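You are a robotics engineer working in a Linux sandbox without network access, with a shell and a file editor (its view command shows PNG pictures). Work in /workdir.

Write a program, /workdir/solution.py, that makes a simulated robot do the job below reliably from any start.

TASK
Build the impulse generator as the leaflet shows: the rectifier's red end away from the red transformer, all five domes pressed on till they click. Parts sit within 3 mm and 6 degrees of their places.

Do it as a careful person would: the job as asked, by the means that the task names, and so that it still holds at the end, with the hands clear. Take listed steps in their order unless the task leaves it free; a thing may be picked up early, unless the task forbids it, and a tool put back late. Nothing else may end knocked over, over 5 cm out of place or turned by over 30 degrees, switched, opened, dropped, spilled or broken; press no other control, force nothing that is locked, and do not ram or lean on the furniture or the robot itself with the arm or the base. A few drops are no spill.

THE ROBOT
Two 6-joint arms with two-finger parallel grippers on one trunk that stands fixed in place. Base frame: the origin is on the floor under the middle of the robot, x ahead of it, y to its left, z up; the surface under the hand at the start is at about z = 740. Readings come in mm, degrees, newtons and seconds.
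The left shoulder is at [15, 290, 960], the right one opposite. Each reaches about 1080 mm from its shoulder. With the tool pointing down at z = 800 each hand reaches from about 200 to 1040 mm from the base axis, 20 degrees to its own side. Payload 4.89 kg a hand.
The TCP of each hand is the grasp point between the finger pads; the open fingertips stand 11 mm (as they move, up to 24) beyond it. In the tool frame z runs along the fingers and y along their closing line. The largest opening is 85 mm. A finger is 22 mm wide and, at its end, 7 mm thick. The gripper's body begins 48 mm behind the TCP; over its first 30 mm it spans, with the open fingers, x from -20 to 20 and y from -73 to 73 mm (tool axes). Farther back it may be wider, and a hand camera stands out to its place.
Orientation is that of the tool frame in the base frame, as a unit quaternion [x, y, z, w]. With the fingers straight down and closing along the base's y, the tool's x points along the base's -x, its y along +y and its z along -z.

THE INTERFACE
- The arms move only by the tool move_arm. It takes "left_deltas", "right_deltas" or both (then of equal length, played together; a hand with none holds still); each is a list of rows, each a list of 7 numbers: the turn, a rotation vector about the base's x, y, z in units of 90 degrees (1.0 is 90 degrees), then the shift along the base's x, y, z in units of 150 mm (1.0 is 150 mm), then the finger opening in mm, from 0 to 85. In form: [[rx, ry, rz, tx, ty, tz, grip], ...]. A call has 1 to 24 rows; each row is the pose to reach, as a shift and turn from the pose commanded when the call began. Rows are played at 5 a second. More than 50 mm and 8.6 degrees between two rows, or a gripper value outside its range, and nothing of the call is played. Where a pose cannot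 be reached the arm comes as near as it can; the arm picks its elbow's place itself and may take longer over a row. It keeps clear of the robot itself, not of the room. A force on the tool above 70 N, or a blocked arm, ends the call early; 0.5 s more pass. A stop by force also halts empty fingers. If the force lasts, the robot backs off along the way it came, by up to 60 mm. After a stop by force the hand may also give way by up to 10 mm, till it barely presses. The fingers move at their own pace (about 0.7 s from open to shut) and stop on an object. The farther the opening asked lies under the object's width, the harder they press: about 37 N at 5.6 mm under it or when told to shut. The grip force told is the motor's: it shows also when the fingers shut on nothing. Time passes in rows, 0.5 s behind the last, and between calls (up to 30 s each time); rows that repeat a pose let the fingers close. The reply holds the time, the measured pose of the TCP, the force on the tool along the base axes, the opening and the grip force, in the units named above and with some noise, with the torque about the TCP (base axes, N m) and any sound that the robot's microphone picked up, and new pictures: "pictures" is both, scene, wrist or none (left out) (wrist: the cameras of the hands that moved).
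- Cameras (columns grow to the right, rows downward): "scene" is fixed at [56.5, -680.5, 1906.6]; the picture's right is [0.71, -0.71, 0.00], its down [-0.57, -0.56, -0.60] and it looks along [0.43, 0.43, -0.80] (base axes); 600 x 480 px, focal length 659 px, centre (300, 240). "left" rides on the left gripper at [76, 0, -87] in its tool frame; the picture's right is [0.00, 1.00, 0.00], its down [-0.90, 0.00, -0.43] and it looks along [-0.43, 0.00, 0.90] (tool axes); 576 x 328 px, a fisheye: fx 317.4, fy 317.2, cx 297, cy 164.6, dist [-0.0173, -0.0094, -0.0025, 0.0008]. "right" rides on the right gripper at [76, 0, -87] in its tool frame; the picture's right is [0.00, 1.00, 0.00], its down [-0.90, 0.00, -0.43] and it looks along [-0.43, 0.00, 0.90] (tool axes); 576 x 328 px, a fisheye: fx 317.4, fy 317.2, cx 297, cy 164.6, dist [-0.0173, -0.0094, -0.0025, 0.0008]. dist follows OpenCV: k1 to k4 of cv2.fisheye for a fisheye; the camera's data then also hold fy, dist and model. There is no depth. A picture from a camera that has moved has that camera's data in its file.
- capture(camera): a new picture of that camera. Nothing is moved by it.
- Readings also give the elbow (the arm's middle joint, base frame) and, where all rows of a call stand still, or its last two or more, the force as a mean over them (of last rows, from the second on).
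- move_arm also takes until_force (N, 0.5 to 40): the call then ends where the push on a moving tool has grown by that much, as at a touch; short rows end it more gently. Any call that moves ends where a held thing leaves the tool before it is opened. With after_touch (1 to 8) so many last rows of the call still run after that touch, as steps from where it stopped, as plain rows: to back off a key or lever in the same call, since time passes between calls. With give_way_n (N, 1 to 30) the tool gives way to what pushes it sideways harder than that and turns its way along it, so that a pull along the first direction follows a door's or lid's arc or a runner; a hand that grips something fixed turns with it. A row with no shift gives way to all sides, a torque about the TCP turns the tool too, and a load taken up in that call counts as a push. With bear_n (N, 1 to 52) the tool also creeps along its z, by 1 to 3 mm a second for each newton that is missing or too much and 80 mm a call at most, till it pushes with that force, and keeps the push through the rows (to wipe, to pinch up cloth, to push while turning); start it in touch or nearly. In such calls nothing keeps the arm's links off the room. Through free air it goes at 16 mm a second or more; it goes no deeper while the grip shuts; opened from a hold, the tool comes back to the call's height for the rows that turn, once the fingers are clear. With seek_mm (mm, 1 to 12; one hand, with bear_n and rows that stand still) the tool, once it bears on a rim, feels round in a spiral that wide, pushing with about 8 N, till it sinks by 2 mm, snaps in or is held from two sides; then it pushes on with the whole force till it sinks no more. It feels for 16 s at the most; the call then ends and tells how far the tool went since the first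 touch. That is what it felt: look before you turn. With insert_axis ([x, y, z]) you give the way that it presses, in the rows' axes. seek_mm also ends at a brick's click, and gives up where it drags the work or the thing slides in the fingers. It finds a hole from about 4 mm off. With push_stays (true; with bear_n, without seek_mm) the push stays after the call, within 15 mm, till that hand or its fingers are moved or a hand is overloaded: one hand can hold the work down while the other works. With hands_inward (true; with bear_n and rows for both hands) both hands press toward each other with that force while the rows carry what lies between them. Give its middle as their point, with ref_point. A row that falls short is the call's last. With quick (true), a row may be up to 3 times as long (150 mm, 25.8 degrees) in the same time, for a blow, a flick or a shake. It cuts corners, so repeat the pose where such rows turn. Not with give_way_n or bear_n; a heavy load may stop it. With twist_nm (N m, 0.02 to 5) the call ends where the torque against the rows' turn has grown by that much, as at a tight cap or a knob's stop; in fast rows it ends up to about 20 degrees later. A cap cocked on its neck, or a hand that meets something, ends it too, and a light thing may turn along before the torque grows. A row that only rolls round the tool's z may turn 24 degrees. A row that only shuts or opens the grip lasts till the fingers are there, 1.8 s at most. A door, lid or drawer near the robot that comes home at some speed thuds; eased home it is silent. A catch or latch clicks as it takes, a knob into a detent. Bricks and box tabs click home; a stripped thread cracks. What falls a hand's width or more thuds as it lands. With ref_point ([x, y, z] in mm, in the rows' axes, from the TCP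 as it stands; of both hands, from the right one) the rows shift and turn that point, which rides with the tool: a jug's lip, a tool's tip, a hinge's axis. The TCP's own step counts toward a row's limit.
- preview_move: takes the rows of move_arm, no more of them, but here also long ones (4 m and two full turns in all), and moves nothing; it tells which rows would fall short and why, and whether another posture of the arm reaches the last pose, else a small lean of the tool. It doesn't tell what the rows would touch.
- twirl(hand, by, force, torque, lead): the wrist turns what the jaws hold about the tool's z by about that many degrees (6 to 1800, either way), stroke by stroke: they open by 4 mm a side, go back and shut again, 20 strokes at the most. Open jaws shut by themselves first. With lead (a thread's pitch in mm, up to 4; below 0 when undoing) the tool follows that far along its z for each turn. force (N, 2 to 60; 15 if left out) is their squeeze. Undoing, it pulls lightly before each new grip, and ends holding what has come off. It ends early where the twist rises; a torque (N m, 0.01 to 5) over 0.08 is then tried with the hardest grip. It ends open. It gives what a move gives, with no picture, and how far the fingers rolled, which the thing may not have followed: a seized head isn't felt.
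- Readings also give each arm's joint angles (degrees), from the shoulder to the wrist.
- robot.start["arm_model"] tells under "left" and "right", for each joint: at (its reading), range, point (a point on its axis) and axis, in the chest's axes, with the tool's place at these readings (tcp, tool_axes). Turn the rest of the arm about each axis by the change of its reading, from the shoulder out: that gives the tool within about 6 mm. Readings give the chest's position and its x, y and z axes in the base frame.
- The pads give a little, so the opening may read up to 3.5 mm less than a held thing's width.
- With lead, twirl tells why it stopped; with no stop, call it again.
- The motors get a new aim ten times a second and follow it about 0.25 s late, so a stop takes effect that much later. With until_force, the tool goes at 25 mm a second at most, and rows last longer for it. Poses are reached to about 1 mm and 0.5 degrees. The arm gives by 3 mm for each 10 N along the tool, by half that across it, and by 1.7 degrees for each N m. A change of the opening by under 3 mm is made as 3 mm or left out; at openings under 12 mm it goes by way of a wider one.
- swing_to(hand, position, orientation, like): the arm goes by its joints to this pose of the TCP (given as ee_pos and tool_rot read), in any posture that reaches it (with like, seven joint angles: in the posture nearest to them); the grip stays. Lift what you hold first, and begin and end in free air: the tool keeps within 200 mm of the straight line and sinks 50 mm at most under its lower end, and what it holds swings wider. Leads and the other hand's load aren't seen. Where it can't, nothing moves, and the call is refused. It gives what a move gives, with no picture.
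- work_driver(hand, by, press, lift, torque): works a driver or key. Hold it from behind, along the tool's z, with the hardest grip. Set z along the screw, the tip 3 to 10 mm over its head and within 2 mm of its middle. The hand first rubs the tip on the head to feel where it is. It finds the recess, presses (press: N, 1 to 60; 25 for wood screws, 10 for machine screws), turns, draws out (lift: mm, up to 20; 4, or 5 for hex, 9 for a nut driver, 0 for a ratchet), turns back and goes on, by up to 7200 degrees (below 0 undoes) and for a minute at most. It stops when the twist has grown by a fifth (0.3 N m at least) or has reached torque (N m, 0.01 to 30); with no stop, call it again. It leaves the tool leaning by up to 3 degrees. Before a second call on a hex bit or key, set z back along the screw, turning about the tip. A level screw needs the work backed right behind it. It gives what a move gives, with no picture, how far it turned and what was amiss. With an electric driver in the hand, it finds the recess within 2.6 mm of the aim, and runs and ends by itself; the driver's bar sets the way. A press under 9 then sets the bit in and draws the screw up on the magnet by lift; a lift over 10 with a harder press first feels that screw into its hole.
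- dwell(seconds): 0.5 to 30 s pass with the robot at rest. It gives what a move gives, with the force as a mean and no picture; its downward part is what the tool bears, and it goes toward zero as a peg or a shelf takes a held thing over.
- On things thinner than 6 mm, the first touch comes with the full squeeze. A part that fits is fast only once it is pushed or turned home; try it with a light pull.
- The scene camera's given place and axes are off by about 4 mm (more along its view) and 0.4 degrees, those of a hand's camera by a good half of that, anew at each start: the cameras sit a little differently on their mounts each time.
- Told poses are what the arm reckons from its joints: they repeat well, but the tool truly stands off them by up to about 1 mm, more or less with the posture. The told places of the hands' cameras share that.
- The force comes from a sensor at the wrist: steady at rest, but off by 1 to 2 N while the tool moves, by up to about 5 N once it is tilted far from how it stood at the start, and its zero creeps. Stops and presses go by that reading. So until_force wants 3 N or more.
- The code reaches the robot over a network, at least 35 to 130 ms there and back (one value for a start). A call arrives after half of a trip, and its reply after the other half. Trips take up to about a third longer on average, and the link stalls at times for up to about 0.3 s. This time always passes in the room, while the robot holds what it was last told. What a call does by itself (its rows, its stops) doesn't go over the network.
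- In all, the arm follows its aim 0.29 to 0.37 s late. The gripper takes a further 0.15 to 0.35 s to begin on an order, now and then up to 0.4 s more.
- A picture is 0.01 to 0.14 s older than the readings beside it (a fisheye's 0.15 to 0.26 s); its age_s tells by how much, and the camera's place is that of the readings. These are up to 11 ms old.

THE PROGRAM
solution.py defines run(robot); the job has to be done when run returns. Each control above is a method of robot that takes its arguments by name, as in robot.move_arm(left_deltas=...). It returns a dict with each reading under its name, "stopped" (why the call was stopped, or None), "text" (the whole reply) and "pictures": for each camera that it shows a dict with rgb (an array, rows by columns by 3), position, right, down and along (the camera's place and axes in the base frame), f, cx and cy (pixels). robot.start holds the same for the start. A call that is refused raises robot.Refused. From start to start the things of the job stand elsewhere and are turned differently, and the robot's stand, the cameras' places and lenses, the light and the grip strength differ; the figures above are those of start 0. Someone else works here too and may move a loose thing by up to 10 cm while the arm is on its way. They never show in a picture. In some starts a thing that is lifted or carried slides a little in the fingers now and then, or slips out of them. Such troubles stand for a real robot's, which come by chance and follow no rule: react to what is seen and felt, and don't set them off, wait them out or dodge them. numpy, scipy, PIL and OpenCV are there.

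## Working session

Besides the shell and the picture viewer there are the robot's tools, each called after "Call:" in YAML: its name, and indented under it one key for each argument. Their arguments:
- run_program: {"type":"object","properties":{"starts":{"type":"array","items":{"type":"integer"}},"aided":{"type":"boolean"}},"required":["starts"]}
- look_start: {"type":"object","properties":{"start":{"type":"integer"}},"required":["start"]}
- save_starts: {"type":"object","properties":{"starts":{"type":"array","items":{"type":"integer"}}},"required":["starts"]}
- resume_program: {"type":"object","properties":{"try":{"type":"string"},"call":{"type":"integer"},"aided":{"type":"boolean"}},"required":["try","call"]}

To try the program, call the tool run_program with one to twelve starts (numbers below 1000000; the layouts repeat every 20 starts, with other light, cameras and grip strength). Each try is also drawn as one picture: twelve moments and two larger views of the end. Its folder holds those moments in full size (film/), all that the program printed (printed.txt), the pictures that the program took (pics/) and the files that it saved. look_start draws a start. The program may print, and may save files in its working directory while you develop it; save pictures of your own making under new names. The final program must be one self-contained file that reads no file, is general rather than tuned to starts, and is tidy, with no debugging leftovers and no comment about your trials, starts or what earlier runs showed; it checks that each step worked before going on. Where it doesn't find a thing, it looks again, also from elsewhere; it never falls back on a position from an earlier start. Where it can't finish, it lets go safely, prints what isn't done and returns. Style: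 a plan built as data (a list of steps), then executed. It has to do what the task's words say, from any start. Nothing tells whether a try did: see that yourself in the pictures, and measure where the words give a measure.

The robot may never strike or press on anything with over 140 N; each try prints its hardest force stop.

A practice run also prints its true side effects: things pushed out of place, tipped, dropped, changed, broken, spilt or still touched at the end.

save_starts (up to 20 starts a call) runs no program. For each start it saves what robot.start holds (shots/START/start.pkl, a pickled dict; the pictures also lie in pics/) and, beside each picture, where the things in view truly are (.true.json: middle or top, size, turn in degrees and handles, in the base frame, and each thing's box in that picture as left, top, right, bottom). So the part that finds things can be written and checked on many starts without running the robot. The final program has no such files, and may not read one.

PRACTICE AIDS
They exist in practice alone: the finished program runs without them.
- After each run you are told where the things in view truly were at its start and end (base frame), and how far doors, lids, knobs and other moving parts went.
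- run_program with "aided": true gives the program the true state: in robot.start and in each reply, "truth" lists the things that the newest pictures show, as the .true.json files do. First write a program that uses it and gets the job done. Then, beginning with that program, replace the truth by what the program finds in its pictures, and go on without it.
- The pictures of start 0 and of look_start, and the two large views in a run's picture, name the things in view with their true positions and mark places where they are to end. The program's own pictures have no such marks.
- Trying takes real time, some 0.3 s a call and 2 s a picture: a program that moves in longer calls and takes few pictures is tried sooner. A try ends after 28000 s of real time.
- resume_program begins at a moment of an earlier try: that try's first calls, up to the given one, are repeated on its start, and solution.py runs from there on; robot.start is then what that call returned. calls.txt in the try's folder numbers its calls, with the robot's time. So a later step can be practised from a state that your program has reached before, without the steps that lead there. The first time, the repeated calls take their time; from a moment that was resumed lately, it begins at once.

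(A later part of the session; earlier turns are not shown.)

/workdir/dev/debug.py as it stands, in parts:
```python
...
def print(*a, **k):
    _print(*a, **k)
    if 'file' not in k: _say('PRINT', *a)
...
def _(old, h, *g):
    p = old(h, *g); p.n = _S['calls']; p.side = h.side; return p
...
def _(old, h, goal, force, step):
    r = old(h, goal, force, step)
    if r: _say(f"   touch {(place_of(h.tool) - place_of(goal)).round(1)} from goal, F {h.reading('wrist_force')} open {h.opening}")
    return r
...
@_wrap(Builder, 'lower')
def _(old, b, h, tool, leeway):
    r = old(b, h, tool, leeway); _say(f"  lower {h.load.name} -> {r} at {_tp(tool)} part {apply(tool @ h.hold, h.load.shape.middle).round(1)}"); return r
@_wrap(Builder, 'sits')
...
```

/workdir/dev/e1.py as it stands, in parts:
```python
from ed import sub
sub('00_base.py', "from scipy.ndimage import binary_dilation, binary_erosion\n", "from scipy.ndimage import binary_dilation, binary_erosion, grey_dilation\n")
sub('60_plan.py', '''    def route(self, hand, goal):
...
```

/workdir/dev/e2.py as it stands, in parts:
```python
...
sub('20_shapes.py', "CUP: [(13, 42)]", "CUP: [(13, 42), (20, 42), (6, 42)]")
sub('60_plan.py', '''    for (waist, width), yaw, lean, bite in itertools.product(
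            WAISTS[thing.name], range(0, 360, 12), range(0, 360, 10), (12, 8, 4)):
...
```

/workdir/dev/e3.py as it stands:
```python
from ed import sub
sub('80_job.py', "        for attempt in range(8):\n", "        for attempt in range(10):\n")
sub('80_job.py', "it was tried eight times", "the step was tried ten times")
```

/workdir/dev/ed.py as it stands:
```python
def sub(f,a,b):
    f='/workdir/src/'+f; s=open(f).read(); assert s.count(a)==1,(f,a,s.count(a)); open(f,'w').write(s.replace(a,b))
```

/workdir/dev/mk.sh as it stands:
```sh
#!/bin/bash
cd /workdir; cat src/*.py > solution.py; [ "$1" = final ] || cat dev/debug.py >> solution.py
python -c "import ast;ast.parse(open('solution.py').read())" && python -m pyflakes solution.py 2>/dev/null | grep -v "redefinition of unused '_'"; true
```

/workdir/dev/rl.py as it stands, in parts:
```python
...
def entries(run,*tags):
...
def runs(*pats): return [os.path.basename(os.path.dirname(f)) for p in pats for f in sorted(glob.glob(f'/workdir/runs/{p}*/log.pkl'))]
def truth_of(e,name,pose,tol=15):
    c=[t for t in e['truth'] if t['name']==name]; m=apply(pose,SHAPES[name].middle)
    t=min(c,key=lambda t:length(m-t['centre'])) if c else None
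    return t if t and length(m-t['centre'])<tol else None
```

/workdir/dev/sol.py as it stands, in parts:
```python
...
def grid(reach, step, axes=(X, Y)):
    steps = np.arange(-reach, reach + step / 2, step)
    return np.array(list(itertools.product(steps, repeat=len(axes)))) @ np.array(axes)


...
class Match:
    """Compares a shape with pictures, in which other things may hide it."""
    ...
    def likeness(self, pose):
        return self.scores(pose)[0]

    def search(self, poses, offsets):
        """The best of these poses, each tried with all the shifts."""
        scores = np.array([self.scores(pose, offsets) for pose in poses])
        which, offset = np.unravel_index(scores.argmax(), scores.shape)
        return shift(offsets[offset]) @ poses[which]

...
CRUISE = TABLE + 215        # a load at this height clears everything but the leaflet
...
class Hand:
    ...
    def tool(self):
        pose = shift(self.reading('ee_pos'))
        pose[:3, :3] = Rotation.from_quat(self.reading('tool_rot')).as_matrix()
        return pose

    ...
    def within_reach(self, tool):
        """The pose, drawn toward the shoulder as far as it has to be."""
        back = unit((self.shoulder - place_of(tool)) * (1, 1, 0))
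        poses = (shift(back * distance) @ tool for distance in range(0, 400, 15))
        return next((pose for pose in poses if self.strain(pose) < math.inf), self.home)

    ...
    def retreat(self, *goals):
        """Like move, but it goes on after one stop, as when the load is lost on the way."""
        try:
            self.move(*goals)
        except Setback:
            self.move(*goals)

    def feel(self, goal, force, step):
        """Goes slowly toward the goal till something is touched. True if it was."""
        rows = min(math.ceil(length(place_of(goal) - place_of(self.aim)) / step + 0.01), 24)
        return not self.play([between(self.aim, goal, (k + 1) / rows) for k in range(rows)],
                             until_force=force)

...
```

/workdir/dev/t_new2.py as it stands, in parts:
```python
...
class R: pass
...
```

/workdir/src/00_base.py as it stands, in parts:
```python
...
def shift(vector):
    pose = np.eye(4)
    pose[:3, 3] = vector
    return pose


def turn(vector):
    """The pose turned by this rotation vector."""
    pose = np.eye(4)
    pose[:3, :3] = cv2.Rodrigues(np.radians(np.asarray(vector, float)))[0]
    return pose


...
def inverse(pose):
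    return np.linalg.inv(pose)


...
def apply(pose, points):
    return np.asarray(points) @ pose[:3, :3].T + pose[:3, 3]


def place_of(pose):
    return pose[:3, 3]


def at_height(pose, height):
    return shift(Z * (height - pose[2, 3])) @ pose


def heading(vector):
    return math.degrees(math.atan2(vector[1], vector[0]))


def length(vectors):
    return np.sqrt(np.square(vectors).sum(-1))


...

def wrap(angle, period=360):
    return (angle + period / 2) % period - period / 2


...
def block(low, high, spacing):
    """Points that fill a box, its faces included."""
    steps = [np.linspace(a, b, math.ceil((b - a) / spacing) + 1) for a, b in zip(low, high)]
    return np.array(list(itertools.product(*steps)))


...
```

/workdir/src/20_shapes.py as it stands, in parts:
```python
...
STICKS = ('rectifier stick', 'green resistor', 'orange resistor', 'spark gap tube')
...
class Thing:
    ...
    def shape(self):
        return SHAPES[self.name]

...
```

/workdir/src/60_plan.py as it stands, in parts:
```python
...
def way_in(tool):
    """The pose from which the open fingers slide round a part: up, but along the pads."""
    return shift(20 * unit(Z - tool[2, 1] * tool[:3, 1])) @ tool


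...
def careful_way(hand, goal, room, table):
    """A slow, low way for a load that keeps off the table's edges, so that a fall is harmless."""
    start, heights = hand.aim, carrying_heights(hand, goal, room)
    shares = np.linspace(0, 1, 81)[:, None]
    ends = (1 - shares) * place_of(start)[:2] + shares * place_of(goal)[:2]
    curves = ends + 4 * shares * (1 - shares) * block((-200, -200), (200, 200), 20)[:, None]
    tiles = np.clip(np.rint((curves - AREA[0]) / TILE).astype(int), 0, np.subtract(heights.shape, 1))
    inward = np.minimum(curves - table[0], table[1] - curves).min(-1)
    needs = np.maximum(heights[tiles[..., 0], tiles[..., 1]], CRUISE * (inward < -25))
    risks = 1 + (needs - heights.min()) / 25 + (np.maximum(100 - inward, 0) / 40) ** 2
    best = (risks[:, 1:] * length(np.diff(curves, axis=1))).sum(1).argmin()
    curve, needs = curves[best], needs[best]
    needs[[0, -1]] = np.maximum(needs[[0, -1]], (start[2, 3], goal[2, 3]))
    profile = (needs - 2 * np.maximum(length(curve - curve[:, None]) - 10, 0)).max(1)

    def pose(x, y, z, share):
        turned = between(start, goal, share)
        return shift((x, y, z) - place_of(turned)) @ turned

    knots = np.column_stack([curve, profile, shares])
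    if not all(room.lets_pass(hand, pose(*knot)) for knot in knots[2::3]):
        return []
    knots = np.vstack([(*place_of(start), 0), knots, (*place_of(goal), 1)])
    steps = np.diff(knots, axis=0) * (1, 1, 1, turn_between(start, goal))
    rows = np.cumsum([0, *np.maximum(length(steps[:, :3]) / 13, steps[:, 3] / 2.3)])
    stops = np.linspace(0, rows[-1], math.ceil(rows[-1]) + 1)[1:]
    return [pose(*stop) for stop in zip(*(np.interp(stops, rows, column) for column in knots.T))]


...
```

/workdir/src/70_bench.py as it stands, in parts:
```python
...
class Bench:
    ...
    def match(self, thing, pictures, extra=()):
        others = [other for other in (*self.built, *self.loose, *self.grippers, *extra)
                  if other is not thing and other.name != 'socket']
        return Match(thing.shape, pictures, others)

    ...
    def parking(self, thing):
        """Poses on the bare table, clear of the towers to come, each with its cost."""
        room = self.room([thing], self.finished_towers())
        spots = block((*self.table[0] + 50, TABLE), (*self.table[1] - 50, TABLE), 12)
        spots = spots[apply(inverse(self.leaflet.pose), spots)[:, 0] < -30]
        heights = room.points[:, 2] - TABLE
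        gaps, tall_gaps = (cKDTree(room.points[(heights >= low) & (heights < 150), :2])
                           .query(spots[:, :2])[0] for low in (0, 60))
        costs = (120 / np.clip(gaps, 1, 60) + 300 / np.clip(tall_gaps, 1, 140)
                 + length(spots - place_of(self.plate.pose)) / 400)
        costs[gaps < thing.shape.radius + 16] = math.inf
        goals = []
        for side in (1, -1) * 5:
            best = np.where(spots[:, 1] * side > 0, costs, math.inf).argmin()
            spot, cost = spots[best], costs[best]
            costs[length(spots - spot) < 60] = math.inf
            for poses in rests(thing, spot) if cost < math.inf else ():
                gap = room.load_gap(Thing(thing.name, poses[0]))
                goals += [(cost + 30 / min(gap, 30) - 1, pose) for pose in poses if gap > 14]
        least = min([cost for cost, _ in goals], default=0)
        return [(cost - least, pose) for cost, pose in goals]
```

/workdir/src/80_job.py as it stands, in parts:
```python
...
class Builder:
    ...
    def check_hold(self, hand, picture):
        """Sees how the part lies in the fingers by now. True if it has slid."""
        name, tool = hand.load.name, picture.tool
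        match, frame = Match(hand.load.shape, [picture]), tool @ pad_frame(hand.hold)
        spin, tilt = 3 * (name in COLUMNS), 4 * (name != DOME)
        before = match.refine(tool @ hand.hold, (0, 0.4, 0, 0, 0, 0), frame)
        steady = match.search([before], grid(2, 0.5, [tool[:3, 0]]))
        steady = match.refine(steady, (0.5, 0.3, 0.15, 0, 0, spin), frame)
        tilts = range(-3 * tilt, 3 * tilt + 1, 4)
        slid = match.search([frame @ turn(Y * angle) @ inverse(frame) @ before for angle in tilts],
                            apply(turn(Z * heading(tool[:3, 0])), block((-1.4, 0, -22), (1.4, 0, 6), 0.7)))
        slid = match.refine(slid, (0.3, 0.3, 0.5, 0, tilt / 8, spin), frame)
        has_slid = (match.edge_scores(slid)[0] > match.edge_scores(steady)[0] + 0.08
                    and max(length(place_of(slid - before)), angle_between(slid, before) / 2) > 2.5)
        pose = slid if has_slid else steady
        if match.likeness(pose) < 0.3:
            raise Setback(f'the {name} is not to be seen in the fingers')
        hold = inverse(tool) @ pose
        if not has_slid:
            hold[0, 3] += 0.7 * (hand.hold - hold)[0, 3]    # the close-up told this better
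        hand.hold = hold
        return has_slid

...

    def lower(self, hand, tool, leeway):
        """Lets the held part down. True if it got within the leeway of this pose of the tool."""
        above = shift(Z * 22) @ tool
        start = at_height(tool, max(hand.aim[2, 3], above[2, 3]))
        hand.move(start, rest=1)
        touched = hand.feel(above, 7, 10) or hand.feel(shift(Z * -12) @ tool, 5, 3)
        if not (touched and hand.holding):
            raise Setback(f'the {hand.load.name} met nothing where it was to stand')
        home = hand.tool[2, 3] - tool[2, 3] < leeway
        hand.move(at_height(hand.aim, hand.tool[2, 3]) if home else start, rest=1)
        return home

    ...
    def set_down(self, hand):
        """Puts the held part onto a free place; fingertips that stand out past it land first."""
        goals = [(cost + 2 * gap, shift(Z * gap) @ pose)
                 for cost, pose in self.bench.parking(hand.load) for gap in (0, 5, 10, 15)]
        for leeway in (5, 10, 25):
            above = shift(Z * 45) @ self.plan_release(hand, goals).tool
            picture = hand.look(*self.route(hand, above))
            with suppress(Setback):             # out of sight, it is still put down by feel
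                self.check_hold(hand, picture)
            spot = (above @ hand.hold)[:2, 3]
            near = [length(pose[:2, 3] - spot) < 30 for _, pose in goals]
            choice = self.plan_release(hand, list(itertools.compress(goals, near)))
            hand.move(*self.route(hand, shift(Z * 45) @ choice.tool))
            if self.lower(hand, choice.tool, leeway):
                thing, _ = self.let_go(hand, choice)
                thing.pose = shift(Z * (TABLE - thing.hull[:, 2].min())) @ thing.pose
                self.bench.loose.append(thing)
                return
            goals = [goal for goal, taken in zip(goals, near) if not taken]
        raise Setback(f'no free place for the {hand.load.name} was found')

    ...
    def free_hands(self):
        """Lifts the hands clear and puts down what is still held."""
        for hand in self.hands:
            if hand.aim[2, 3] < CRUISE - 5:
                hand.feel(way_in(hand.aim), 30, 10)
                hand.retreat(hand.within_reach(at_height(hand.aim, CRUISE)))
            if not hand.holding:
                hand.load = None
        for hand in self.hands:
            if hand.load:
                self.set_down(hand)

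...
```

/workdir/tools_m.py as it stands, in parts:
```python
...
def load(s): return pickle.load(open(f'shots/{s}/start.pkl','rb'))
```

Call:
run_program:
  starts: [301,302,304,307,310,314,318,319]
  aided: true

```text
start 301: the program ran to its end; ended at 1297 s after 544 calls; force stops 0; side effects: none; picture: runs/022_start301/film.png
truly, at the start (base frame, mm): support insulator middle [844.0, -95.0, 787.0], turned 37.0 degrees; blue capacitor middle [951.0, 158.0, 787.0], turned 50.0 degrees; tail resistor middle [521.0, 214.0, 787.0], turned -70.0 degrees; yellow capacitor middle [782.0, 41.0, 787.0], turned -127.0 degrees; connecting cup middle [764.0, 192.0, 757.0], turned 77.0 degrees; connecting cup middle [662.0, 143.0, 757.0], turned -26.0 degrees; connecting cup middle [534.0, 51.0, 757.0], turned 47.0 degrees; connecting cup middle [565.0, 140.0, 757.0], turned 97.0 degrees; connecting cup middle [661.0, 61.0, 757.0], turned 153.0 degrees; rectifier stick middle [768.0, -535.0, 749.0], turned 70.0 degrees; green resistor middle [638.0, -554.0, 749.0], turned -31.0 degrees; spark gap tube middle [557.0, -386.0, 749.0], turned -131.0 degrees; orange resistor middle [696.0, -239.0, 763.0], turned -78.0 degrees; corona dome middle [882.0, -486.0, 752.0], turned 2.0 degrees; corona dome middle [831.0, -255.0, 752.0], turned -140.0 degrees; corona dome middle [892.0, -419.0, 752.0], turned -12.0 degrees
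truly, at the end (base frame, mm): support insulator middle [745.0, -140.0, 807.0], turned 1.0 degrees; blue capacitor middle [745.0, -246.0, 807.0], turned 90.0 degrees; tail resistor middle [640.0, -245.0, 807.0], turned -88.0 degrees; yellow capacitor middle [640.0, -140.0, 807.0], turned 180.0 degrees; connecting cup middle [640.0, -141.0, 862.0], turned 90.0 degrees; connecting cup middle [640.0, -245.0, 862.0], turned -91.0 degrees; connecting cup middle [745.0, -140.0, 862.0], turned 1.0 degrees; connecting cup middle [745.0, -35.0, 862.0], turned 90.0 degrees; connecting cup middle [745.0, -245.0, 862.0], turned 90.0 degrees; rectifier stick middle [746.0, -88.0, 864.0], turned -90.0 degrees; green resistor middle [746.0, -193.0, 864.0], turned 90.0 degrees; spark gap tube middle [692.0, -245.0, 864.0], turned 180.0 degrees; orange resistor middle [640.0, -193.0, 864.0], turned 90.0 degrees; corona dome middle [745.0, -245.0, 883.0], turned 12.0 degrees; corona dome middle [640.0, -141.0, 883.0], turned -130.0 degrees; corona dome middle [640.0, -245.0, 883.0], turned -2.0 degrees
fit the connecting cup at white: the fingers missed the connecting cup
fit the green resistor at brown and blue: the right arm was stopped: stopped in row 15 (right hand): the held thing left the tool; the commanded pose is now the measured one
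The impulse generator is built.
calls 544 time 1296.9

start 302: the program ran to its end; ended at 1695 s after 672 calls; force stops 0; side effects: none; picture: runs/022_start302/film.png
truly, at the start (base frame, mm): support insulator middle [504.0, 311.0, 787.0], turned 62.0 degrees; blue capacitor middle [546.0, 224.0, 787.0], turned -112.0 degrees; tail resistor middle [434.0, 206.0, 787.0], turned 126.0 degrees; yellow capacitor middle [740.0, 367.0, 787.0], turned 41.0 degrees; connecting cup middle [443.0, -43.0, 757.0], turned 25.0 degrees; connecting cup middle [543.0, 146.0, 757.0], turned 143.0 degrees; connecting cup middle [691.0, 267.0, 757.0], turned -93.0 degrees; connecting cup middle [772.0, 206.0, 757.0], turned -53.0 degrees; connecting cup middle [433.0, 295.0, 757.0], turned -6.0 degrees; rectifier stick middle [582.0, -233.0, 763.0], turned 137.0 degrees; green resistor middle [421.0, -250.0, 749.0], turned 77.0 degrees; spark gap tube middle [509.0, -141.0, 763.0], turned -31.0 degrees; orange resistor middle [658.0, -478.0, 749.0], turned -84.0 degrees; corona dome middle [875.0, -417.0, 752.0], turned -32.0 degrees; corona dome middle [497.0, -449.0, 752.0], turned 172.0 degrees; corona dome middle [799.0, -433.0, 752.0], turned -127.0 degrees
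truly, at the end (base frame, mm): support insulator middle [645.0, -90.0, 807.0], turned -1.0 degrees; blue capacitor middle [645.0, -195.0, 807.0], turned -180.0 degrees; tail resistor middle [540.0, -195.0, 807.0], turned 90.0 degrees; yellow capacitor middle [540.0, -90.0, 807.0], turned 90.0 degrees; connecting cup middle [645.0, 15.0, 862.0], turned 0.0 degrees; connecting cup middle [645.0, -195.0, 862.0], turned 90.0 degrees; connecting cup middle [645.0, -90.0, 862.0], turned -91.0 degrees; connecting cup middle [539.0, -195.0, 862.0], turned -90.0 degrees; connecting cup middle [540.0, -90.0, 862.0], turned -1.0 degrees; rectifier stick middle [646.0, -38.0, 864.0], turned -90.0 degrees; green resistor middle [645.0, -143.0, 864.0], turned 90.0 degrees; spark gap tube middle [592.0, -196.0, 864.0], turned 0.0 degrees; orange resistor middle [540.0, -142.0, 864.0], turned 90.0 degrees; corona dome middle [540.0, -90.0, 883.0], turned -76.0 degrees; corona dome middle [645.0, -90.0, 883.0], turned -109.0 degrees; corona dome middle [539.0, -195.0, 883.0], turned -67.0 degrees
fit the yellow capacitor at yellow: the left arm was stopped: stopped in row 6 (left hand): the held thing left the tool; the commanded pose is now the measured one
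fit the yellow capacitor at yellow: the left arm was stopped: stopped in row 6 (left hand): the held thing left the tool; the commanded pose is now the measured one
fit the orange resistor at white and yellow: the right arm was stopped: stopped in row 10 (right hand): the held thing left the tool; the commanded pose is now the measured one
fit the corona dome at yellow: the right arm was stopped: stopped in row 4 (right hand): the held thing left the tool; the commanded pose is now the measured one
The impulse generator is built.
calls 672 time 1694.7

start 304: the program ran to its end; ended at 1054 s after 461 calls; force stops 0; side effects: none; picture: runs/022_start304/film.png
truly, at the start (base frame, mm): support insulator middle [812.0, 6.0, 787.0], turned -127.0 degrees; blue capacitor middle [672.0, 390.0, 787.0], turned 129.0 degrees; tail resistor middle [555.0, 209.0, 787.0], turned 38.0 degrees; yellow capacitor middle [576.0, 24.0, 787.0], turned 146.0 degrees; connecting cup middle [558.0, -54.0, 757.0], turned 99.0 degrees; connecting cup middle [542.0, 121.0, 757.0], turned -143.0 degrees; connecting cup middle [779.0, 223.0, 757.0], turned -13.0 degrees; connecting cup middle [563.0, 321.0, 757.0], turned 96.0 degrees; connecting cup middle [667.0, 248.0, 757.0], turned -36.0 degrees; rectifier stick middle [718.0, -160.0, 749.0], turned -8.0 degrees; green resistor middle [663.0, -326.0, 749.0], turned 178.0 degrees; spark gap tube middle [794.0, -245.0, 766.0], turned -90.0 degrees; orange resistor middle [692.0, -45.0, 763.0], turned 78.0 degrees; corona dome middle [803.0, -350.0, 752.0], turned -140.0 degrees; corona dome middle [572.0, -196.0, 752.0], turned 110.0 degrees; corona dome middle [531.0, -295.0, 752.0], turned -161.0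 degrees
truly, at the end (base frame, mm): support insulator middle [745.0, 10.0, 807.0], turned -91.0 degrees; blue capacitor middle [745.0, -95.0, 807.0], turned 89.0 degrees; tail resistor middle [640.0, -95.0, 807.0], turned 0.0 degrees; yellow capacitor middle [640.0, 10.0, 807.0], turned -180.0 degrees; connecting cup middle [745.0, 10.0, 862.0], turned 91.0 degrees; connecting cup middle [745.0, -95.0, 862.0], turned 180.0 degrees; connecting cup middle [640.0, 10.0, 862.0], turned 0.0 degrees; connecting cup middle [745.0, 115.0, 862.0], turned 90.0 degrees; connecting cup middle [640.0, -95.0, 862.0], turned -89.0 degrees; rectifier stick middle [745.0, 63.0, 864.0], turned -90.0 degrees; green resistor middle [746.0, -43.0, 864.0], turned -90.0 degrees; spark gap tube middle [693.0, -95.0, 864.0], turned 180.0 degrees; orange resistor middle [640.0, -42.0, 864.0], turned 90.0 degrees; corona dome middle [640.0, -95.0, 883.0], turned -120.0 degrees; corona dome middle [745.0, 115.0, 883.0], turned 140.0 degrees; corona dome middle [745.0, -95.0, 883.0], turned -141.0 degrees
The impulse generator is built.
calls 461 time 1054.0

start 307: the program ran to its end; ended at 1178 s after 511 calls; force stops 0; side effects: none; picture: runs/022_start307/film.png
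truly, at the start (base frame, mm): support insulator middle [568.0, 272.0, 787.0], turned 155.0 degrees; blue capacitor middle [768.0, 476.0, 787.0], turned -128.0 degrees; tail resistor middle [575.0, 470.0, 787.0], turned -24.0 degrees; yellow capacitor middle [480.0, 489.0, 787.0], turned -76.0 degrees; connecting cup middle [760.0, 307.0, 757.0], turned -33.0 degrees; connecting cup middle [682.0, 269.0, 757.0], turned 74.0 degrees; connecting cup middle [444.0, 52.0, 757.0], turned 177.0 degrees; connecting cup middle [410.0, 304.0, 757.0], turned 144.0 degrees; connecting cup middle [512.0, 402.0, 757.0], turned 15.0 degrees; rectifier stick middle [649.0, -122.0, 749.0], turned 175.0 degrees; green resistor middle [558.0, -291.0, 749.0], turned 144.0 degrees; spark gap tube middle [721.0, 98.0, 749.0], turned -56.0 degrees; orange resistor middle [710.0, -264.0, 749.0], turned -180.0 degrees; corona dome middle [441.0, -137.0, 752.0], turned 16.0 degrees; corona dome middle [831.0, -275.0, 752.0], turned 81.0 degrees; corona dome middle [449.0, -208.0, 752.0], turned 170.0 degrees
truly, at the end (base frame, mm): support insulator middle [645.0, 60.0, 807.0], turned 90.0 degrees; blue capacitor middle [645.0, -45.0, 807.0], turned -180.0 degrees; tail resistor middle [540.0, -45.0, 807.0], turned -91.0 degrees; yellow capacitor middle [540.0, 60.0, 807.0], turned -90.0 degrees; connecting cup middle [540.0, 60.0, 862.0], turned 3.0 degrees; connecting cup middle [540.0, -45.0, 862.0], turned -3.0 degrees; connecting cup middle [645.0, 60.0, 862.0], turned -179.0 degrees; connecting cup middle [645.0, -45.0, 862.0], turned 92.0 degrees; connecting cup middle [645.0, 165.0, 862.0], turned 0.0 degrees; rectifier stick middle [646.0, 113.0, 864.0], turned -90.0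 degrees; green resistor middle [645.0, 8.0, 864.0], turned -91.0 degrees; spark gap tube middle [593.0, -46.0, 864.0], turned -180.0 degrees; orange resistor middle [541.0, 8.0, 864.0], turned -90.0 degrees; corona dome middle [645.0, -45.0, 883.0], turned 16.0 degrees; corona dome middle [540.0, 60.0, 883.0], turned 122.0 degrees; corona dome middle [645.0, 60.0, 883.0], turned -140.0 degrees
fit the orange resistor at white and yellow: the right arm was stopped: stopped in row 8 (right hand): the held thing left the tool; the commanded pose is now the measured one
The impulse generator is built.
calls 511 time 1177.8

start 310: the program ran to its end; ended at 1959 s after 796 calls; force stops 0; side effects: none; picture: runs/022_start310/film.png
truly, at the start (base frame, mm): support insulator middle [786.0, 220.0, 787.0], turned 97.0 degrees; blue capacitor middle [387.0, 228.0, 787.0], turned 102.0 degrees; tail resistor middle [593.0, 360.0, 787.0], turned 58.0 degrees; yellow capacitor middle [370.0, 329.0, 787.0], turned 66.0 degrees; connecting cup middle [408.0, 125.0, 757.0], turned 97.0 degrees; connecting cup middle [613.0, 257.0, 757.0], turned -4.0 degrees; connecting cup middle [474.0, 303.0, 757.0], turned -174.0 degrees; connecting cup middle [372.0, 3.0, 757.0], turned 118.0 degrees; connecting cup middle [477.0, 233.0, 757.0], turned -84.0 degrees; rectifier stick middle [541.0, 64.0, 763.0], turned -100.0 degrees; green resistor middle [587.0, -261.0, 757.0], turned 151.0 degrees; spark gap tube middle [605.0, -44.0, 763.0], turned -154.0 degrees; orange resistor middle [354.0, -255.0, 749.0], turned -120.0 degrees; corona dome middle [656.0, -154.0, 752.0], turned -177.0 degrees; corona dome middle [428.0, -339.0, 752.0], turned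 85.0 degrees; corona dome middle [756.0, -354.0, 752.0], turned -81.0 degrees
truly, at the end (base frame, mm): support insulator middle [595.0, 10.0, 807.0], turned 90.0 degrees; blue capacitor middle [595.0, -95.0, 807.0], turned 92.0 degrees; tail resistor middle [490.0, -95.0, 807.0], turned 0.0 degrees; yellow capacitor middle [490.0, 10.0, 807.0], turned 0.0 degrees; connecting cup middle [595.0, 10.0, 862.0], turned 90.0 degrees; connecting cup middle [491.0, 10.0, 862.0], turned 0.0 degrees; connecting cup middle [490.0, -95.0, 862.0], turned 179.0 degrees; connecting cup middle [595.0, -95.0, 862.0], turned 92.0 degrees; connecting cup middle [595.0, 115.0, 862.0], turned -90.0 degrees; rectifier stick middle [595.0, 62.0, 864.0], turned -90.0 degrees; green resistor middle [595.0, -43.0, 864.0], turned 90.0 degrees; spark gap tube middle [542.0, -96.0, 864.0], turned 180.0 degrees; orange resistor middle [491.0, -43.0, 864.0], turned -90.0 degrees; corona dome middle [490.0, -95.0, 883.0], turned 93.0 degrees; corona dome middle [491.0, 10.0, 883.0], turned 18.0 degrees; corona dome middle [595.0, -95.0, 883.0], turned -52.0 degrees
fit the connecting cup at yellow: the left arm was stopped: stopped in row 5 (left hand): the held thing left the tool; the commanded pose is now the measured one
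fit the spark gap tube at blue and white: the right arm was stopped: stopped in row 6 (right hand): the held thing left the tool; the commanded pose is now the measured one
fit the corona dome at red: the right arm was stopped: stopped in row 22 (right hand): the held thing left the tool; the commanded pose is now the measured one
fit the corona dome at yellow: the right arm was stopped: stopped in row 12 (right hand): the held thing left the tool; the commanded pose is now the measured one
The impulse generator is built.
calls 796 time 1958.6

start 314: the program ran to its end; ended at 3379 s after 1103 calls; force stops 0; side effects: imp cross2 on the floor; picture: runs/022_start314/film.png
truly, at the start (base frame, mm): support insulator middle [824.0, 133.0, 787.0], turned -92.0 degrees; blue capacitor middle [825.0, 474.0, 787.0], turned 13.0 degrees; tail resistor middle [892.0, 354.0, 787.0], turned -107.0 degrees; yellow capacitor middle [770.0, 279.0, 787.0], turned 14.0 degrees; connecting cup middle [551.0, 26.0, 757.0], turned -114.0 degrees; connecting cup middle [550.0, 259.0, 757.0], turned 34.0 degrees; connecting cup middle [807.0, 374.0, 757.0], turned -141.0 degrees; connecting cup middle [683.0, 264.0, 757.0], turned 170.0 degrees; connecting cup middle [554.0, 117.0, 757.0], turned -140.0 degrees; rectifier stick middle [532.0, -334.0, 749.0], turned -55.0 degrees; green resistor middle [674.0, -33.0, 763.0], turned -87.0 degrees; spark gap tube middle [703.0, 49.0, 763.0], turned 110.0 degrees; orange resistor middle [561.0, -167.0, 749.0], turned 1.0 degrees; corona dome middle [716.0, -295.0, 752.0], turned 150.0 degrees; corona dome middle [933.0, -314.0, 752.0], turned -73.0 degrees; corona dome middle [616.0, -335.0, 752.0],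 turned -112.0 degrees
truly, at the end (base frame, mm): support insulator middle [745.0, 60.0, 807.0], turned -90.0 degrees; blue capacitor middle [745.0, -45.0, 807.0], turned -1.0 degrees; tail resistor middle [640.0, -45.0, 807.0], turned -90.0 degrees; yellow capacitor middle [640.0, 60.0, 807.0], turned -1.0 degrees; connecting cup middle [745.0, 165.0, 862.0], turned -89.0 degrees; connecting cup middle [745.0, 60.0, 862.0], turned -1.0 degrees; connecting cup middle [640.0, -45.0, 862.0], turned -177.0 degrees; connecting cup middle [640.0, 60.0, 862.0], turned -180.0 degrees; connecting cup middle [745.0, -45.0, 862.0], turned -180.0 degrees; rectifier stick middle [745.0, 112.0, 864.0], turned -90.0 degrees; green resistor middle [745.0, 7.0, 864.0], turned -90.0 degrees; spark gap tube middle [135.0, 269.0, 9.0], turned -85.0 degrees; orange resistor middle [561.0, -167.0, 749.0], turned 1.0 degrees; corona dome middle [716.0, -295.0, 752.0], turned 150.0 degrees; corona dome middle [933.0, -314.0, 752.0], turned -73.0 degrees; corona dome middle [616.0, -335.0, 752.0], turned -112.0 degrees
fit the support insulator at brown: the spark gap tube met nothing where it was to stand
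fit the support insulator at brown: the spark gap tube met nothing where it was to stand
fit the support insulator at brown: the spark gap tube met nothing where it was to stand
fit the support insulator at brown: the spark gap tube met nothing where it was to stand
fit the support insulator at brown: the spark gap tube met nothing where it was to stand
fit the support insulator at brown: the spark gap tube met nothing where it was to stand
fit the support insulator at brown: the spark gap tube met nothing where it was to stand
fit the support insulator at brown: the spark gap tube met nothing where it was to stand
fit the support insulator at brown: the left arm was stopped: stopped in row 6 (left hand): the held thing left the tool; the commanded pose is now the measured one
fit the spark gap tube at blue and white: no spark gap tube is to be seen
fit the spark gap tube at blue and white: no spark gap tube is to be seen
fit the spark gap tube at blue and white: the spark gap tube cannot be gripped
fit the spark gap tube at blue and white: no spark gap tube is to be seen
fit the spark gap tube at blue and white: no spark gap tube is to be seen
fit the spark gap tube at blue and white: no spark gap tube is to be seen
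fit the spark gap tube at blue and white: no spark gap tube is to be seen
fit the spark gap tube at blue and white: no spark gap tube is to be seen
fit the spark gap tube at blue and white: no spark gap tube is to be seen
fit the spark gap tube at blue and white: the spark gap tube cannot be gripped
Stopping: the step was tried ten times. Not done:
  fit the spark gap tube at blue and white
  fit the orange resistor at white and yellow
  fit the corona dome at red
  press the corona dome at red
  fit the corona dome at brown
  press the corona dome at brown
  fit the corona dome at blue
  press the corona dome at blue
  fit the corona dome at white
  press the corona dome at white
  fit the corona dome at yellow
  press the corona dome at yellow
calls 1103 time 3379.1

start 318: the program ran to its end; ended at 1052 s after 486 calls; force stops 0; side effects: none; picture: runs/022_start318/film.png
truly, at the start (base frame, mm): support insulator middle [753.0, 386.0, 787.0], turned -131.0 degrees; blue capacitor middle [383.0, 403.0, 787.0], turned 29.0 degrees; tail resistor middle [588.0, 340.0, 787.0], turned 52.0 degrees; yellow capacitor middle [675.0, 339.0, 787.0], turned -100.0 degrees; connecting cup middle [453.0, 268.0, 757.0], turned 154.0 degrees; connecting cup middle [476.0, 387.0, 757.0], turned -30.0 degrees; connecting cup middle [462.0, 184.0, 757.0], turned 28.0 degrees; connecting cup middle [373.0, 78.0, 757.0], turned -113.0 degrees; connecting cup middle [392.0, 153.0, 757.0], turned -100.0 degrees; rectifier stick middle [532.0, 98.0, 763.0], turned -134.0 degrees; green resistor middle [521.0, -23.0, 763.0], turned 84.0 degrees; spark gap tube middle [417.0, -14.0, 749.0], turned 80.0 degrees; orange resistor middle [735.0, -305.0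, 749.0], turned 18.0 degrees; corona dome middle [374.0, -123.0, 752.0], turned -116.0 degrees; corona dome middle [828.0, -263.0, 752.0], turned 88.0 degrees; corona dome middle [490.0, -360.0, 752.0], turned 138.0 degrees
truly, at the end (base frame, mm): support insulator middle [595.0, 10.0, 807.0], turned -179.0 degrees; blue capacitor middle [595.0, -95.0, 807.0], turned 0.0 degrees; tail resistor middle [490.0, -95.0, 807.0], turned 0.0 degrees; yellow capacitor middle [490.0, 10.0, 807.0], turned -179.0 degrees; connecting cup middle [490.0, -95.0, 862.0], turned 87.0 degrees; connecting cup middle [595.0, 10.0, 862.0], turned -89.0 degrees; connecting cup middle [490.0, 10.0, 862.0], turned 1.0 degrees; connecting cup middle [595.0, -95.0, 862.0], turned -89.0 degrees; connecting cup middle [595.0, 115.0, 862.0], turned -89.0 degrees; rectifier stick middle [595.0, 63.0, 864.0], turned -90.0 degrees; green resistor middle [595.0, -43.0, 864.0], turned 89.0 degrees; spark gap tube middle [542.0, -96.0, 864.0], turned 0.0 degrees; orange resistor middle [491.0, -42.0, 864.0], turned 90.0 degrees; corona dome middle [595.0, -95.0, 883.0], turned -116.0 degrees; corona dome middle [490.0, 10.0, 883.0], turned 119.0 degrees; corona dome middle [595.0, 10.0, 883.0], turned -142.0 degrees
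The impulse generator is built.
calls 486 time 1051.9

start 319: the program ran to its end; ended at 1268 s after 552 calls; force stops 0; side effects: none; picture: runs/022_start319/film.png
truly, at the start (base frame, mm): support insulator middle [790.0, 198.0, 787.0], turned -53.0 degrees; blue capacitor middle [1003.0, 303.0, 787.0], turned 119.0 degrees; tail resistor middle [583.0, 210.0, 787.0], turned -133.0 degrees; yellow capacitor middle [874.0, 192.0, 787.0], turned 140.0 degrees; connecting cup middle [646.0, 333.0, 757.0], turned 88.0 degrees; connecting cup middle [698.0, 171.0, 757.0], turned 153.0 degrees; connecting cup middle [962.0, 185.0, 757.0], turned -86.0 degrees; connecting cup middle [596.0, -26.0, 757.0], turned -163.0 degrees; connecting cup middle [845.0, 301.0, 757.0], turned 135.0 degrees; rectifier stick middle [796.0, 1.0, 763.0], turned 9.0 degrees; green resistor middle [865.0, -116.0, 749.0], turned 79.0 degrees; spark gap tube middle [699.0, -222.0, 749.0], turned -3.0 degrees; orange resistor middle [571.0, -100.0, 749.0], turned 171.0 degrees; corona dome middle [905.0, -404.0, 752.0], turned -18.0 degrees; corona dome middle [736.0, -398.0, 752.0], turned 95.0 degrees; corona dome middle [660.0, -423.0, 752.0], turned 27.0 degrees
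truly, at the end (base frame, mm): support insulator middle [795.0, -40.0, 807.0], turned -90.0 degrees; blue capacitor middle [795.0, -145.0, 807.0], turned 90.0 degrees; tail resistor middle [690.0, -145.0, 807.0], turned -179.0 degrees; yellow capacitor middle [690.0, -40.0, 807.0], turned 91.0 degrees; connecting cup middle [795.0, 64.0, 862.0], turned 89.0 degrees; connecting cup middle [795.0, -145.0, 862.0], turned 90.0 degrees; connecting cup middle [690.0, -40.0, 862.0], turned -1.0 degrees; connecting cup middle [795.0, -40.0, 862.0], turned -178.0 degrees; connecting cup middle [690.0, -145.0, 862.0], turned 89.0 degrees; rectifier stick middle [794.0, 13.0, 864.0], turned -91.0 degrees; green resistor middle [795.0, -92.0, 864.0], turned 90.0 degrees; spark gap tube middle [743.0, -146.0, 864.0], turned 0.0 degrees; orange resistor middle [690.0, -92.0, 864.0], turned 90.0 degrees; corona dome middle [690.0, -40.0, 883.0], turned 12.0 degrees; corona dome middle [690.0, -145.0, 883.0], turned 115.0 degrees; corona dome middle [795.0, -145.0, 883.0], turned 57.0 degrees
fit the spark gap tube at blue and white: the spark gap tube is not to be seen in the fingers
The impulse generator is built.
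calls 552 time 1268.3
```

```bash
cd /workdir; awk -F'[][ ]' '$2<=150' runs/022_start314/log.txt | cut -c1-230; echo; grep -B6 -A8 "not to be seen in the" runs/022_start319/log.txt | cut -c1-230; ls runs/022_start314/pics | wc -l; ls runs/022_start314 | head -24
```

```text
[0 0s] start 314 /workdir/runs/022_start314
[51 134s] stock 18/18 cpu 61 plate [695.4  59.7 754. ] [('yello', 771, 279, 787), ('blue ', 825, 474, 787), ('suppo', 825, 134, 787), ('tail ', 892, 354, 787), ('conne', 551, 25, 757), ('conne', 554, 117, 757), ('conne', 683, 265,
[51 134s] STEP fit the support insulator at brown cpu 75
[56 177s]   close spark gap tube [703.   49.5 763. ] moved 0.8 like 0.59 err [0.  0.5 0. ] yaw -0.2 tilt 0.0/90
[60 189s]   picked spark gap tube by left [696.8  66.  780.2] yaw -70 off 0 open 18.4 hold [-17.7  -0.   17.2]
[63 199s]   hold spark gap tube shift [ 1.9  0.6 25.8] turn [-0.  12.3  0. ] like 0.31 open 18.4 err [ 27.8   0.8 -25.8] yaw -0.2 tilt 12.4/126 | before err [29.8  0.  -0. ] yaw -0.2 tilt 0.1/126
[67 207s] PRINT fit the support insulator at brown: the spark gap tube met nothing where it was to stand
[71 214s]   hold spark gap tube shift [ 0.1  0.7 -0.4] turn [-0. -0.  0.] like 0.31 open 18.4 err [ 32.4   1.5 -18.9] yaw -0.2 tilt 0.3/125 | before err [ 32.6   0.7 -19.3] yaw -0.2 tilt 0.3/125
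[75 221s] PRINT fit the support insulator at brown: the spark gap tube met nothing where it was to stand
[79 227s]   hold spark gap tube shift [2.2 0.  3. ] turn [0.  7.9 0. ] like 0.38 open 18.4 err [ 31.3   2.  -22.3] yaw 0.3 tilt 7.7/125 | before err [ 32.7   1.9 -18.9] yaw 0.2 tilt 0.2/125
[83 235s] PRINT fit the support insulator at brown: the spark gap tube met nothing where it was to stand
[87 242s]   hold spark gap tube shift [0.3 0.2 0.2] turn [-0.  0.  0.] like 0.39 open 18.4 err [ 34.2   2.4 -18.5] yaw 0.3 tilt 0.1/124 | before err [ 34.5   2.2 -18.2] yaw 0.3 tilt 0.1/124
[91 249s] PRINT fit the support insulator at brown: the spark gap tube met nothing where it was to stand
[95 256s]   hold spark gap tube shift [-0.2  0.  -0.1] turn [-0.  0.  0.] like 0.39 open 18.4 err [ 34.5   2.3 -18.5] yaw -0.2 tilt 0.1/124 | before err [ 34.3   2.3 -18.7] yaw -0.2 tilt 0.1/124
[99 263s] PRINT fit the support insulator at brown: the spark gap tube met nothing where it was to stand
[103 269s]   hold spark gap tube shift [0.  0.4 0.1] turn [-0.  0.  0.] like 0.38 open 18.4 err [ 34.5   1.9 -18.5] yaw -0.2 tilt 0.1/124 | before err [ 34.5   1.6 -18.4] yaw -0.2 tilt 0.1/124
[107 277s] PRINT fit the support insulator at brown: the spark gap tube met nothing where it was to stand
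[111 283s]   hold spark gap tube shift [-0.   0.  -0.2] turn [-0.  0.  0.] like 0.36 open 18.4 err [ 34.4   2.3 -18.2] yaw 0.3 tilt 0.1/124 | before err [ 34.5   2.3 -18.4] yaw 0.3 tilt 0.1/124
[115 290s] PRINT fit the support insulator at brown: the spark gap tube met nothing where it was to stand
[119 297s]   hold spark gap tube shift [-0.4 -0.4 -0.5] turn [-0.  0.  0.] like 0.36 open 18.4 err [ 34.4   1.8 -17.7] yaw 0.3 tilt 0.1/124 | before err [ 34.2   2.2 -18.3] yaw 0.3 tilt 0.1/124
[123 304s] PRINT fit the support insulator at brown: the spark gap tube met nothing where it was to stand
[126 310s]    ! stopped in row 6 (left hand): the held thing left the tool; the commanded pose is now the measured one heard: thud, thud
[126 310s] PRINT fit the support insulator at brown: the left arm was stopped: stopped in row 6 (left hand): the held thing left the tool; the commanded pose is now the measured one

[297 692s]   lower green resistor -> True at [795.9 -91.  880.3] yaw 90 off 0 part [794.5 -90.9 863.6]
[300 696s]   sits True off seat [1.2 0.2 0.5] like 0.64 err [-0.3  1.3  0.1] yaw 0.8 tilt 2.8/90
[300 696s] STEP fit the spark gap tube at blue and white cpu 106
[305 708s]   close spark gap tube [ 593.3 -379.9  749. ] moved 0.5 like 0.61 err [0.3 1.1 0. ] yaw 0.4 tilt 0.0/126
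[309 719s]   picked spark gap tube by right [ 593.1 -379.7  765.7] yaw -1 off 0 open 19.2 hold [-0.2  0.  16.7]
[312 729s]   hold spark gap tube shift [0. 0. 0.] turn [ 0. -0. -0.] like 0.14 open 18.9 err [-30.   -2.5   0.1] yaw -7.3 tilt 0.0/126 | before err [-30.   -2.5   0.1] yaw -7.3 tilt 0.0/126
[312 729s] PRINT fit the spark gap tube at blue and white: the spark gap tube is not to be seen in the fingers
[317 739s]   hold spark gap tube shift [0. 0. 0.] turn [ 0. -0. -0.] like 0.15 open 18.9 err [-25.6 -16.1   0.4] yaw -6.3 tilt 0.2/126 | before err [-25.6 -16.1   0.4] yaw -6.3 tilt 0.2/126
[321 746s]    touch [ 0.4  0.  12. ] from goal, F [ 0.7 -0.4  1.2] open 18.9
[322 746s]   lower spark gap tube -> True at [580.8  87.2 765.7] yaw 30 off 0 part [581.   87.3 749. ]
[354 797s]   sits False off seat [0. 0. 0.] like 0.07 err [ 135.9 -247.5  114.6] yaw -35.5 tilt 0.0/126
[363 844s] stock 7/7 cpu 77 plate [745.2 -39.4 754. ] [('orang', 572, -100, 750), ('coron', 625, -219, 752), ('coron', 583, -299, 752), ('coron', 661, -423, 752), ('coron', 737, -398, 752), ('coron', 906, -404, 752), ('spark', 607
[368 888s]   close spark gap tube [606.4 105.  749. ] moved 0.8 like 0.61 err [-0.6  2.   0. ] yaw 0.0 tilt 0.0/126
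[372 899s]   picked spark gap tube by right [606.7 105.3 766. ] yaw 36 off 0 open 17.9 hold [ 0.4  0.  17. ]
[375 907s]   hold spark gap tube shift [ 0.1  1.1 -0.1] turn [-0. -0.  0.] like 0.58 open 17.9 err [ 0.3  1.9 -0. ] yaw -0.3 tilt 0.3/127 | before err [ 0.5  0.8 -0.1] yaw -0.3 tilt 0.3/127
806
calls.txt
film
film.png
log.pkl
log.txt
ov_0056_close.jpg
ov_0063_hold.jpg
ov_0071_hold.jpg
ov_0079_hold.jpg
ov_0087_hold.jpg
ov_0095_hold.jpg
ov_0103_hold.jpg
ov_0111_hold.jpg
ov_0119_hold.jpg
ov_0157_sits.jpg
ov_0202_close.jpg
ov_0209_hold.jpg
ov_0219_close.jpg
ov_0225_hold.jpg
ov_0233_sits.jpg
ov_0235_close.jpg
ov_0243_hold.jpg
ov_0251_sits.jpg
ov_0253_close.jpg
```

```bash
cd /workdir/dev; cat > e4.py <<'EOF'
from ed import sub
sub('80_job.py', '''        tilts = range(-3 * tilt, 3 * tilt + 1, 4)
        slid = match.search([frame @ turn(Y * angle) @ inverse(frame) @ before for angle in tilts],
                            apply(turn(Z * heading(tool[:3, 0])), block((-1.4, 0, -22), (1.4, 0, 6), 0.7)))
''', '''        tilted = [frame @ turn(Y * angle) @ inverse(frame) @ before
                  for angle in range(-3 * tilt, 3 * tilt + 1, 4)]
        down = apply(turn(Z * heading(tool[:3, 0])), block((-1.4, 0, -22), (1.4, 0, 6), 0.7))
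        aside = grid(55, 1, [frame[:3, 2]]) if name in STICKS else grid(18, 1, [frame[:3, 0]])
        slid = match.search(tilted, np.vstack([down, aside]))
''')
sub('80_job.py', '''    def lower(self, hand, tool, leeway):
''', '''    def lower(self, hand, tool, leeway, beyond=12):
''')
sub('80_job.py', "hand.feel(shift(Z * -12) @ tool, 5, 3)", "hand.feel(shift(Z * -beyond) @ tool, 5, 3)")
sub('80_job.py', "            if self.lower(hand, choice.tool, leeway):", "            if self.lower(hand, choice.tool, leeway, beyond=45):")
sub('80_job.py', '''        """Lifts the hands clear and puts down what is still held."""
        for hand in self.hands:
            if hand.aim[2, 3] < CRUISE - 5:
                hand.feel(way_in(hand.aim), 30, 10)
                hand.retreat(hand.within_reach(at_height(hand.aim, CRUISE)))
            if not hand.holding:
                hand.load = None
''', '''        """Lifts the empty hands clear and puts down what is still held."""
        for hand in self.hands:
            if not hand.holding:
                hand.load = None
            if not hand.load and hand.aim[2, 3] < CRUISE - 5:
                hand.feel(way_in(hand.aim), 30, 10)
                hand.retreat(hand.within_reach(at_height(hand.aim, CRUISE)))
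''')
sub('70_bench.py', '''        costs = (120 / np.clip(gaps, 1, 60) + 300 / np.clip(tall_gaps, 1, 140)
                 + length(spots - place_of(self.plate.pose)) / 400)
''', '''        costs = (120 / np.clip(gaps, 1, 60) + 300 / np.clip(tall_gaps, 1, 140)
                 + 80 / np.clip(inside_by(spots[:, :2], self.table), 1, 110)
                 + length(spots - place_of(self.plate.pose)) / 400)
''')
sub('60_plan.py', '''    inward = np.minimum(curves - table[0], table[1] - curves).min(-1)
''', '''    inward = inside_by(curves, table)
''')
sub('00_base.py', '''def wrap(angle, period=360):
''', '''def inside_by(points, corners):
    return np.minimum(points - corners[0], corners[1] - points).min(-1)


def wrap(angle, period=360):
''')
s=open('debug.py').read()
s=s.replace("def _(old, b, h, tool, leeway):\n    r = old(b, h, tool, leeway);","def _(old, b, h, tool, leeway, **k):\n    r = old(b, h, tool, leeway, **k);")
open('debug.py','w').write(s)
EOF
python e4.py; cat > t_hold2.py <<'EOF'
from t_2201 import *
r=R(); r.start=pickle.load(open('/workdir/shots/0/start.pkl','rb')); b=Builder(r); h=b.hands[0]; n=0; low=[]
for run in runs(*sys.argv[1:]):
    for e in entries(run,'hold'):
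        if run=='022_start314' and 64<e['call']<125: continue
        p=e['pics'][0]; h.load=Thing(e['name'],np.eye(4)); h.hold=e['before']; n+=1
        try: s=b.check_hold(h,p)
        except Setback: s='unseen'
        m=h.load.shape.middle; d=apply(h.hold,m)-apply(e['hold'],m); tr=truth_of(e,e['name'],p.tool@h.hold,60); like=Match(h.load.shape,[p]).likeness(p.tool@h.hold)
        if length(d)>.3 or s or like<.4: print(run,e['call'],e['name'],s,'change',d.round(1),'err',tr and (apply(p.tool@h.hold,m)-tr['centre']).round(1),'like %.2f'%like)
print(n)
EOF
python t_hold2.py 021 022
```

```text
021_start300 70 support insulator True change [0. 0. 0.] err [ 0.3 -0.   0.4] like 0.74
021_start305 76 rectifier stick False change [0. 0. 0.] err [ 0.9 -0.3 -0.8] like 0.38
021_start306 441 corona dome True change [0. 0. 0.] err [-0.9 -0.   1.9] like 0.86
021_start317 138 blue capacitor True change [0. 0. 0.] err [0.6 0.6 0. ] like 0.78
021_start317 741 corona dome False change [0. 0. 0.] err None like 0.33
022_start310 56 rectifier stick False change [0. 0. 0.] err [ 0.6 -0.  -0.5] like 0.38
022_start310 552 corona dome True change [0. 0. 0.] err None like 0.78
022_start310 669 corona dome True change [0. 0. 0.] err [ 1.5 -3.6 -2. ] like 0.68
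022_start310 758 corona dome True change [0. 0. 0.] err [-0.4  1.6  0.3] like 0.73
022_start314 63 spark gap tube True change [ 28.2  -1.1 -24.5] err [-0.3 -0.3 -1.2] like 0.48
022_start319 91 rectifier stick False change [0. 0. 0.] err [ 0.3  1.5 -0.5] like 0.39
022_start319 312 spark gap tube unseen change [0. 0. 0.] err [-30.   -2.5   0.1] like 0.14
022_start319 317 spark gap tube True change [-26.2  -0.1  -0. ] err [-2.8 -3.2  0.5] like 0.38
290
```

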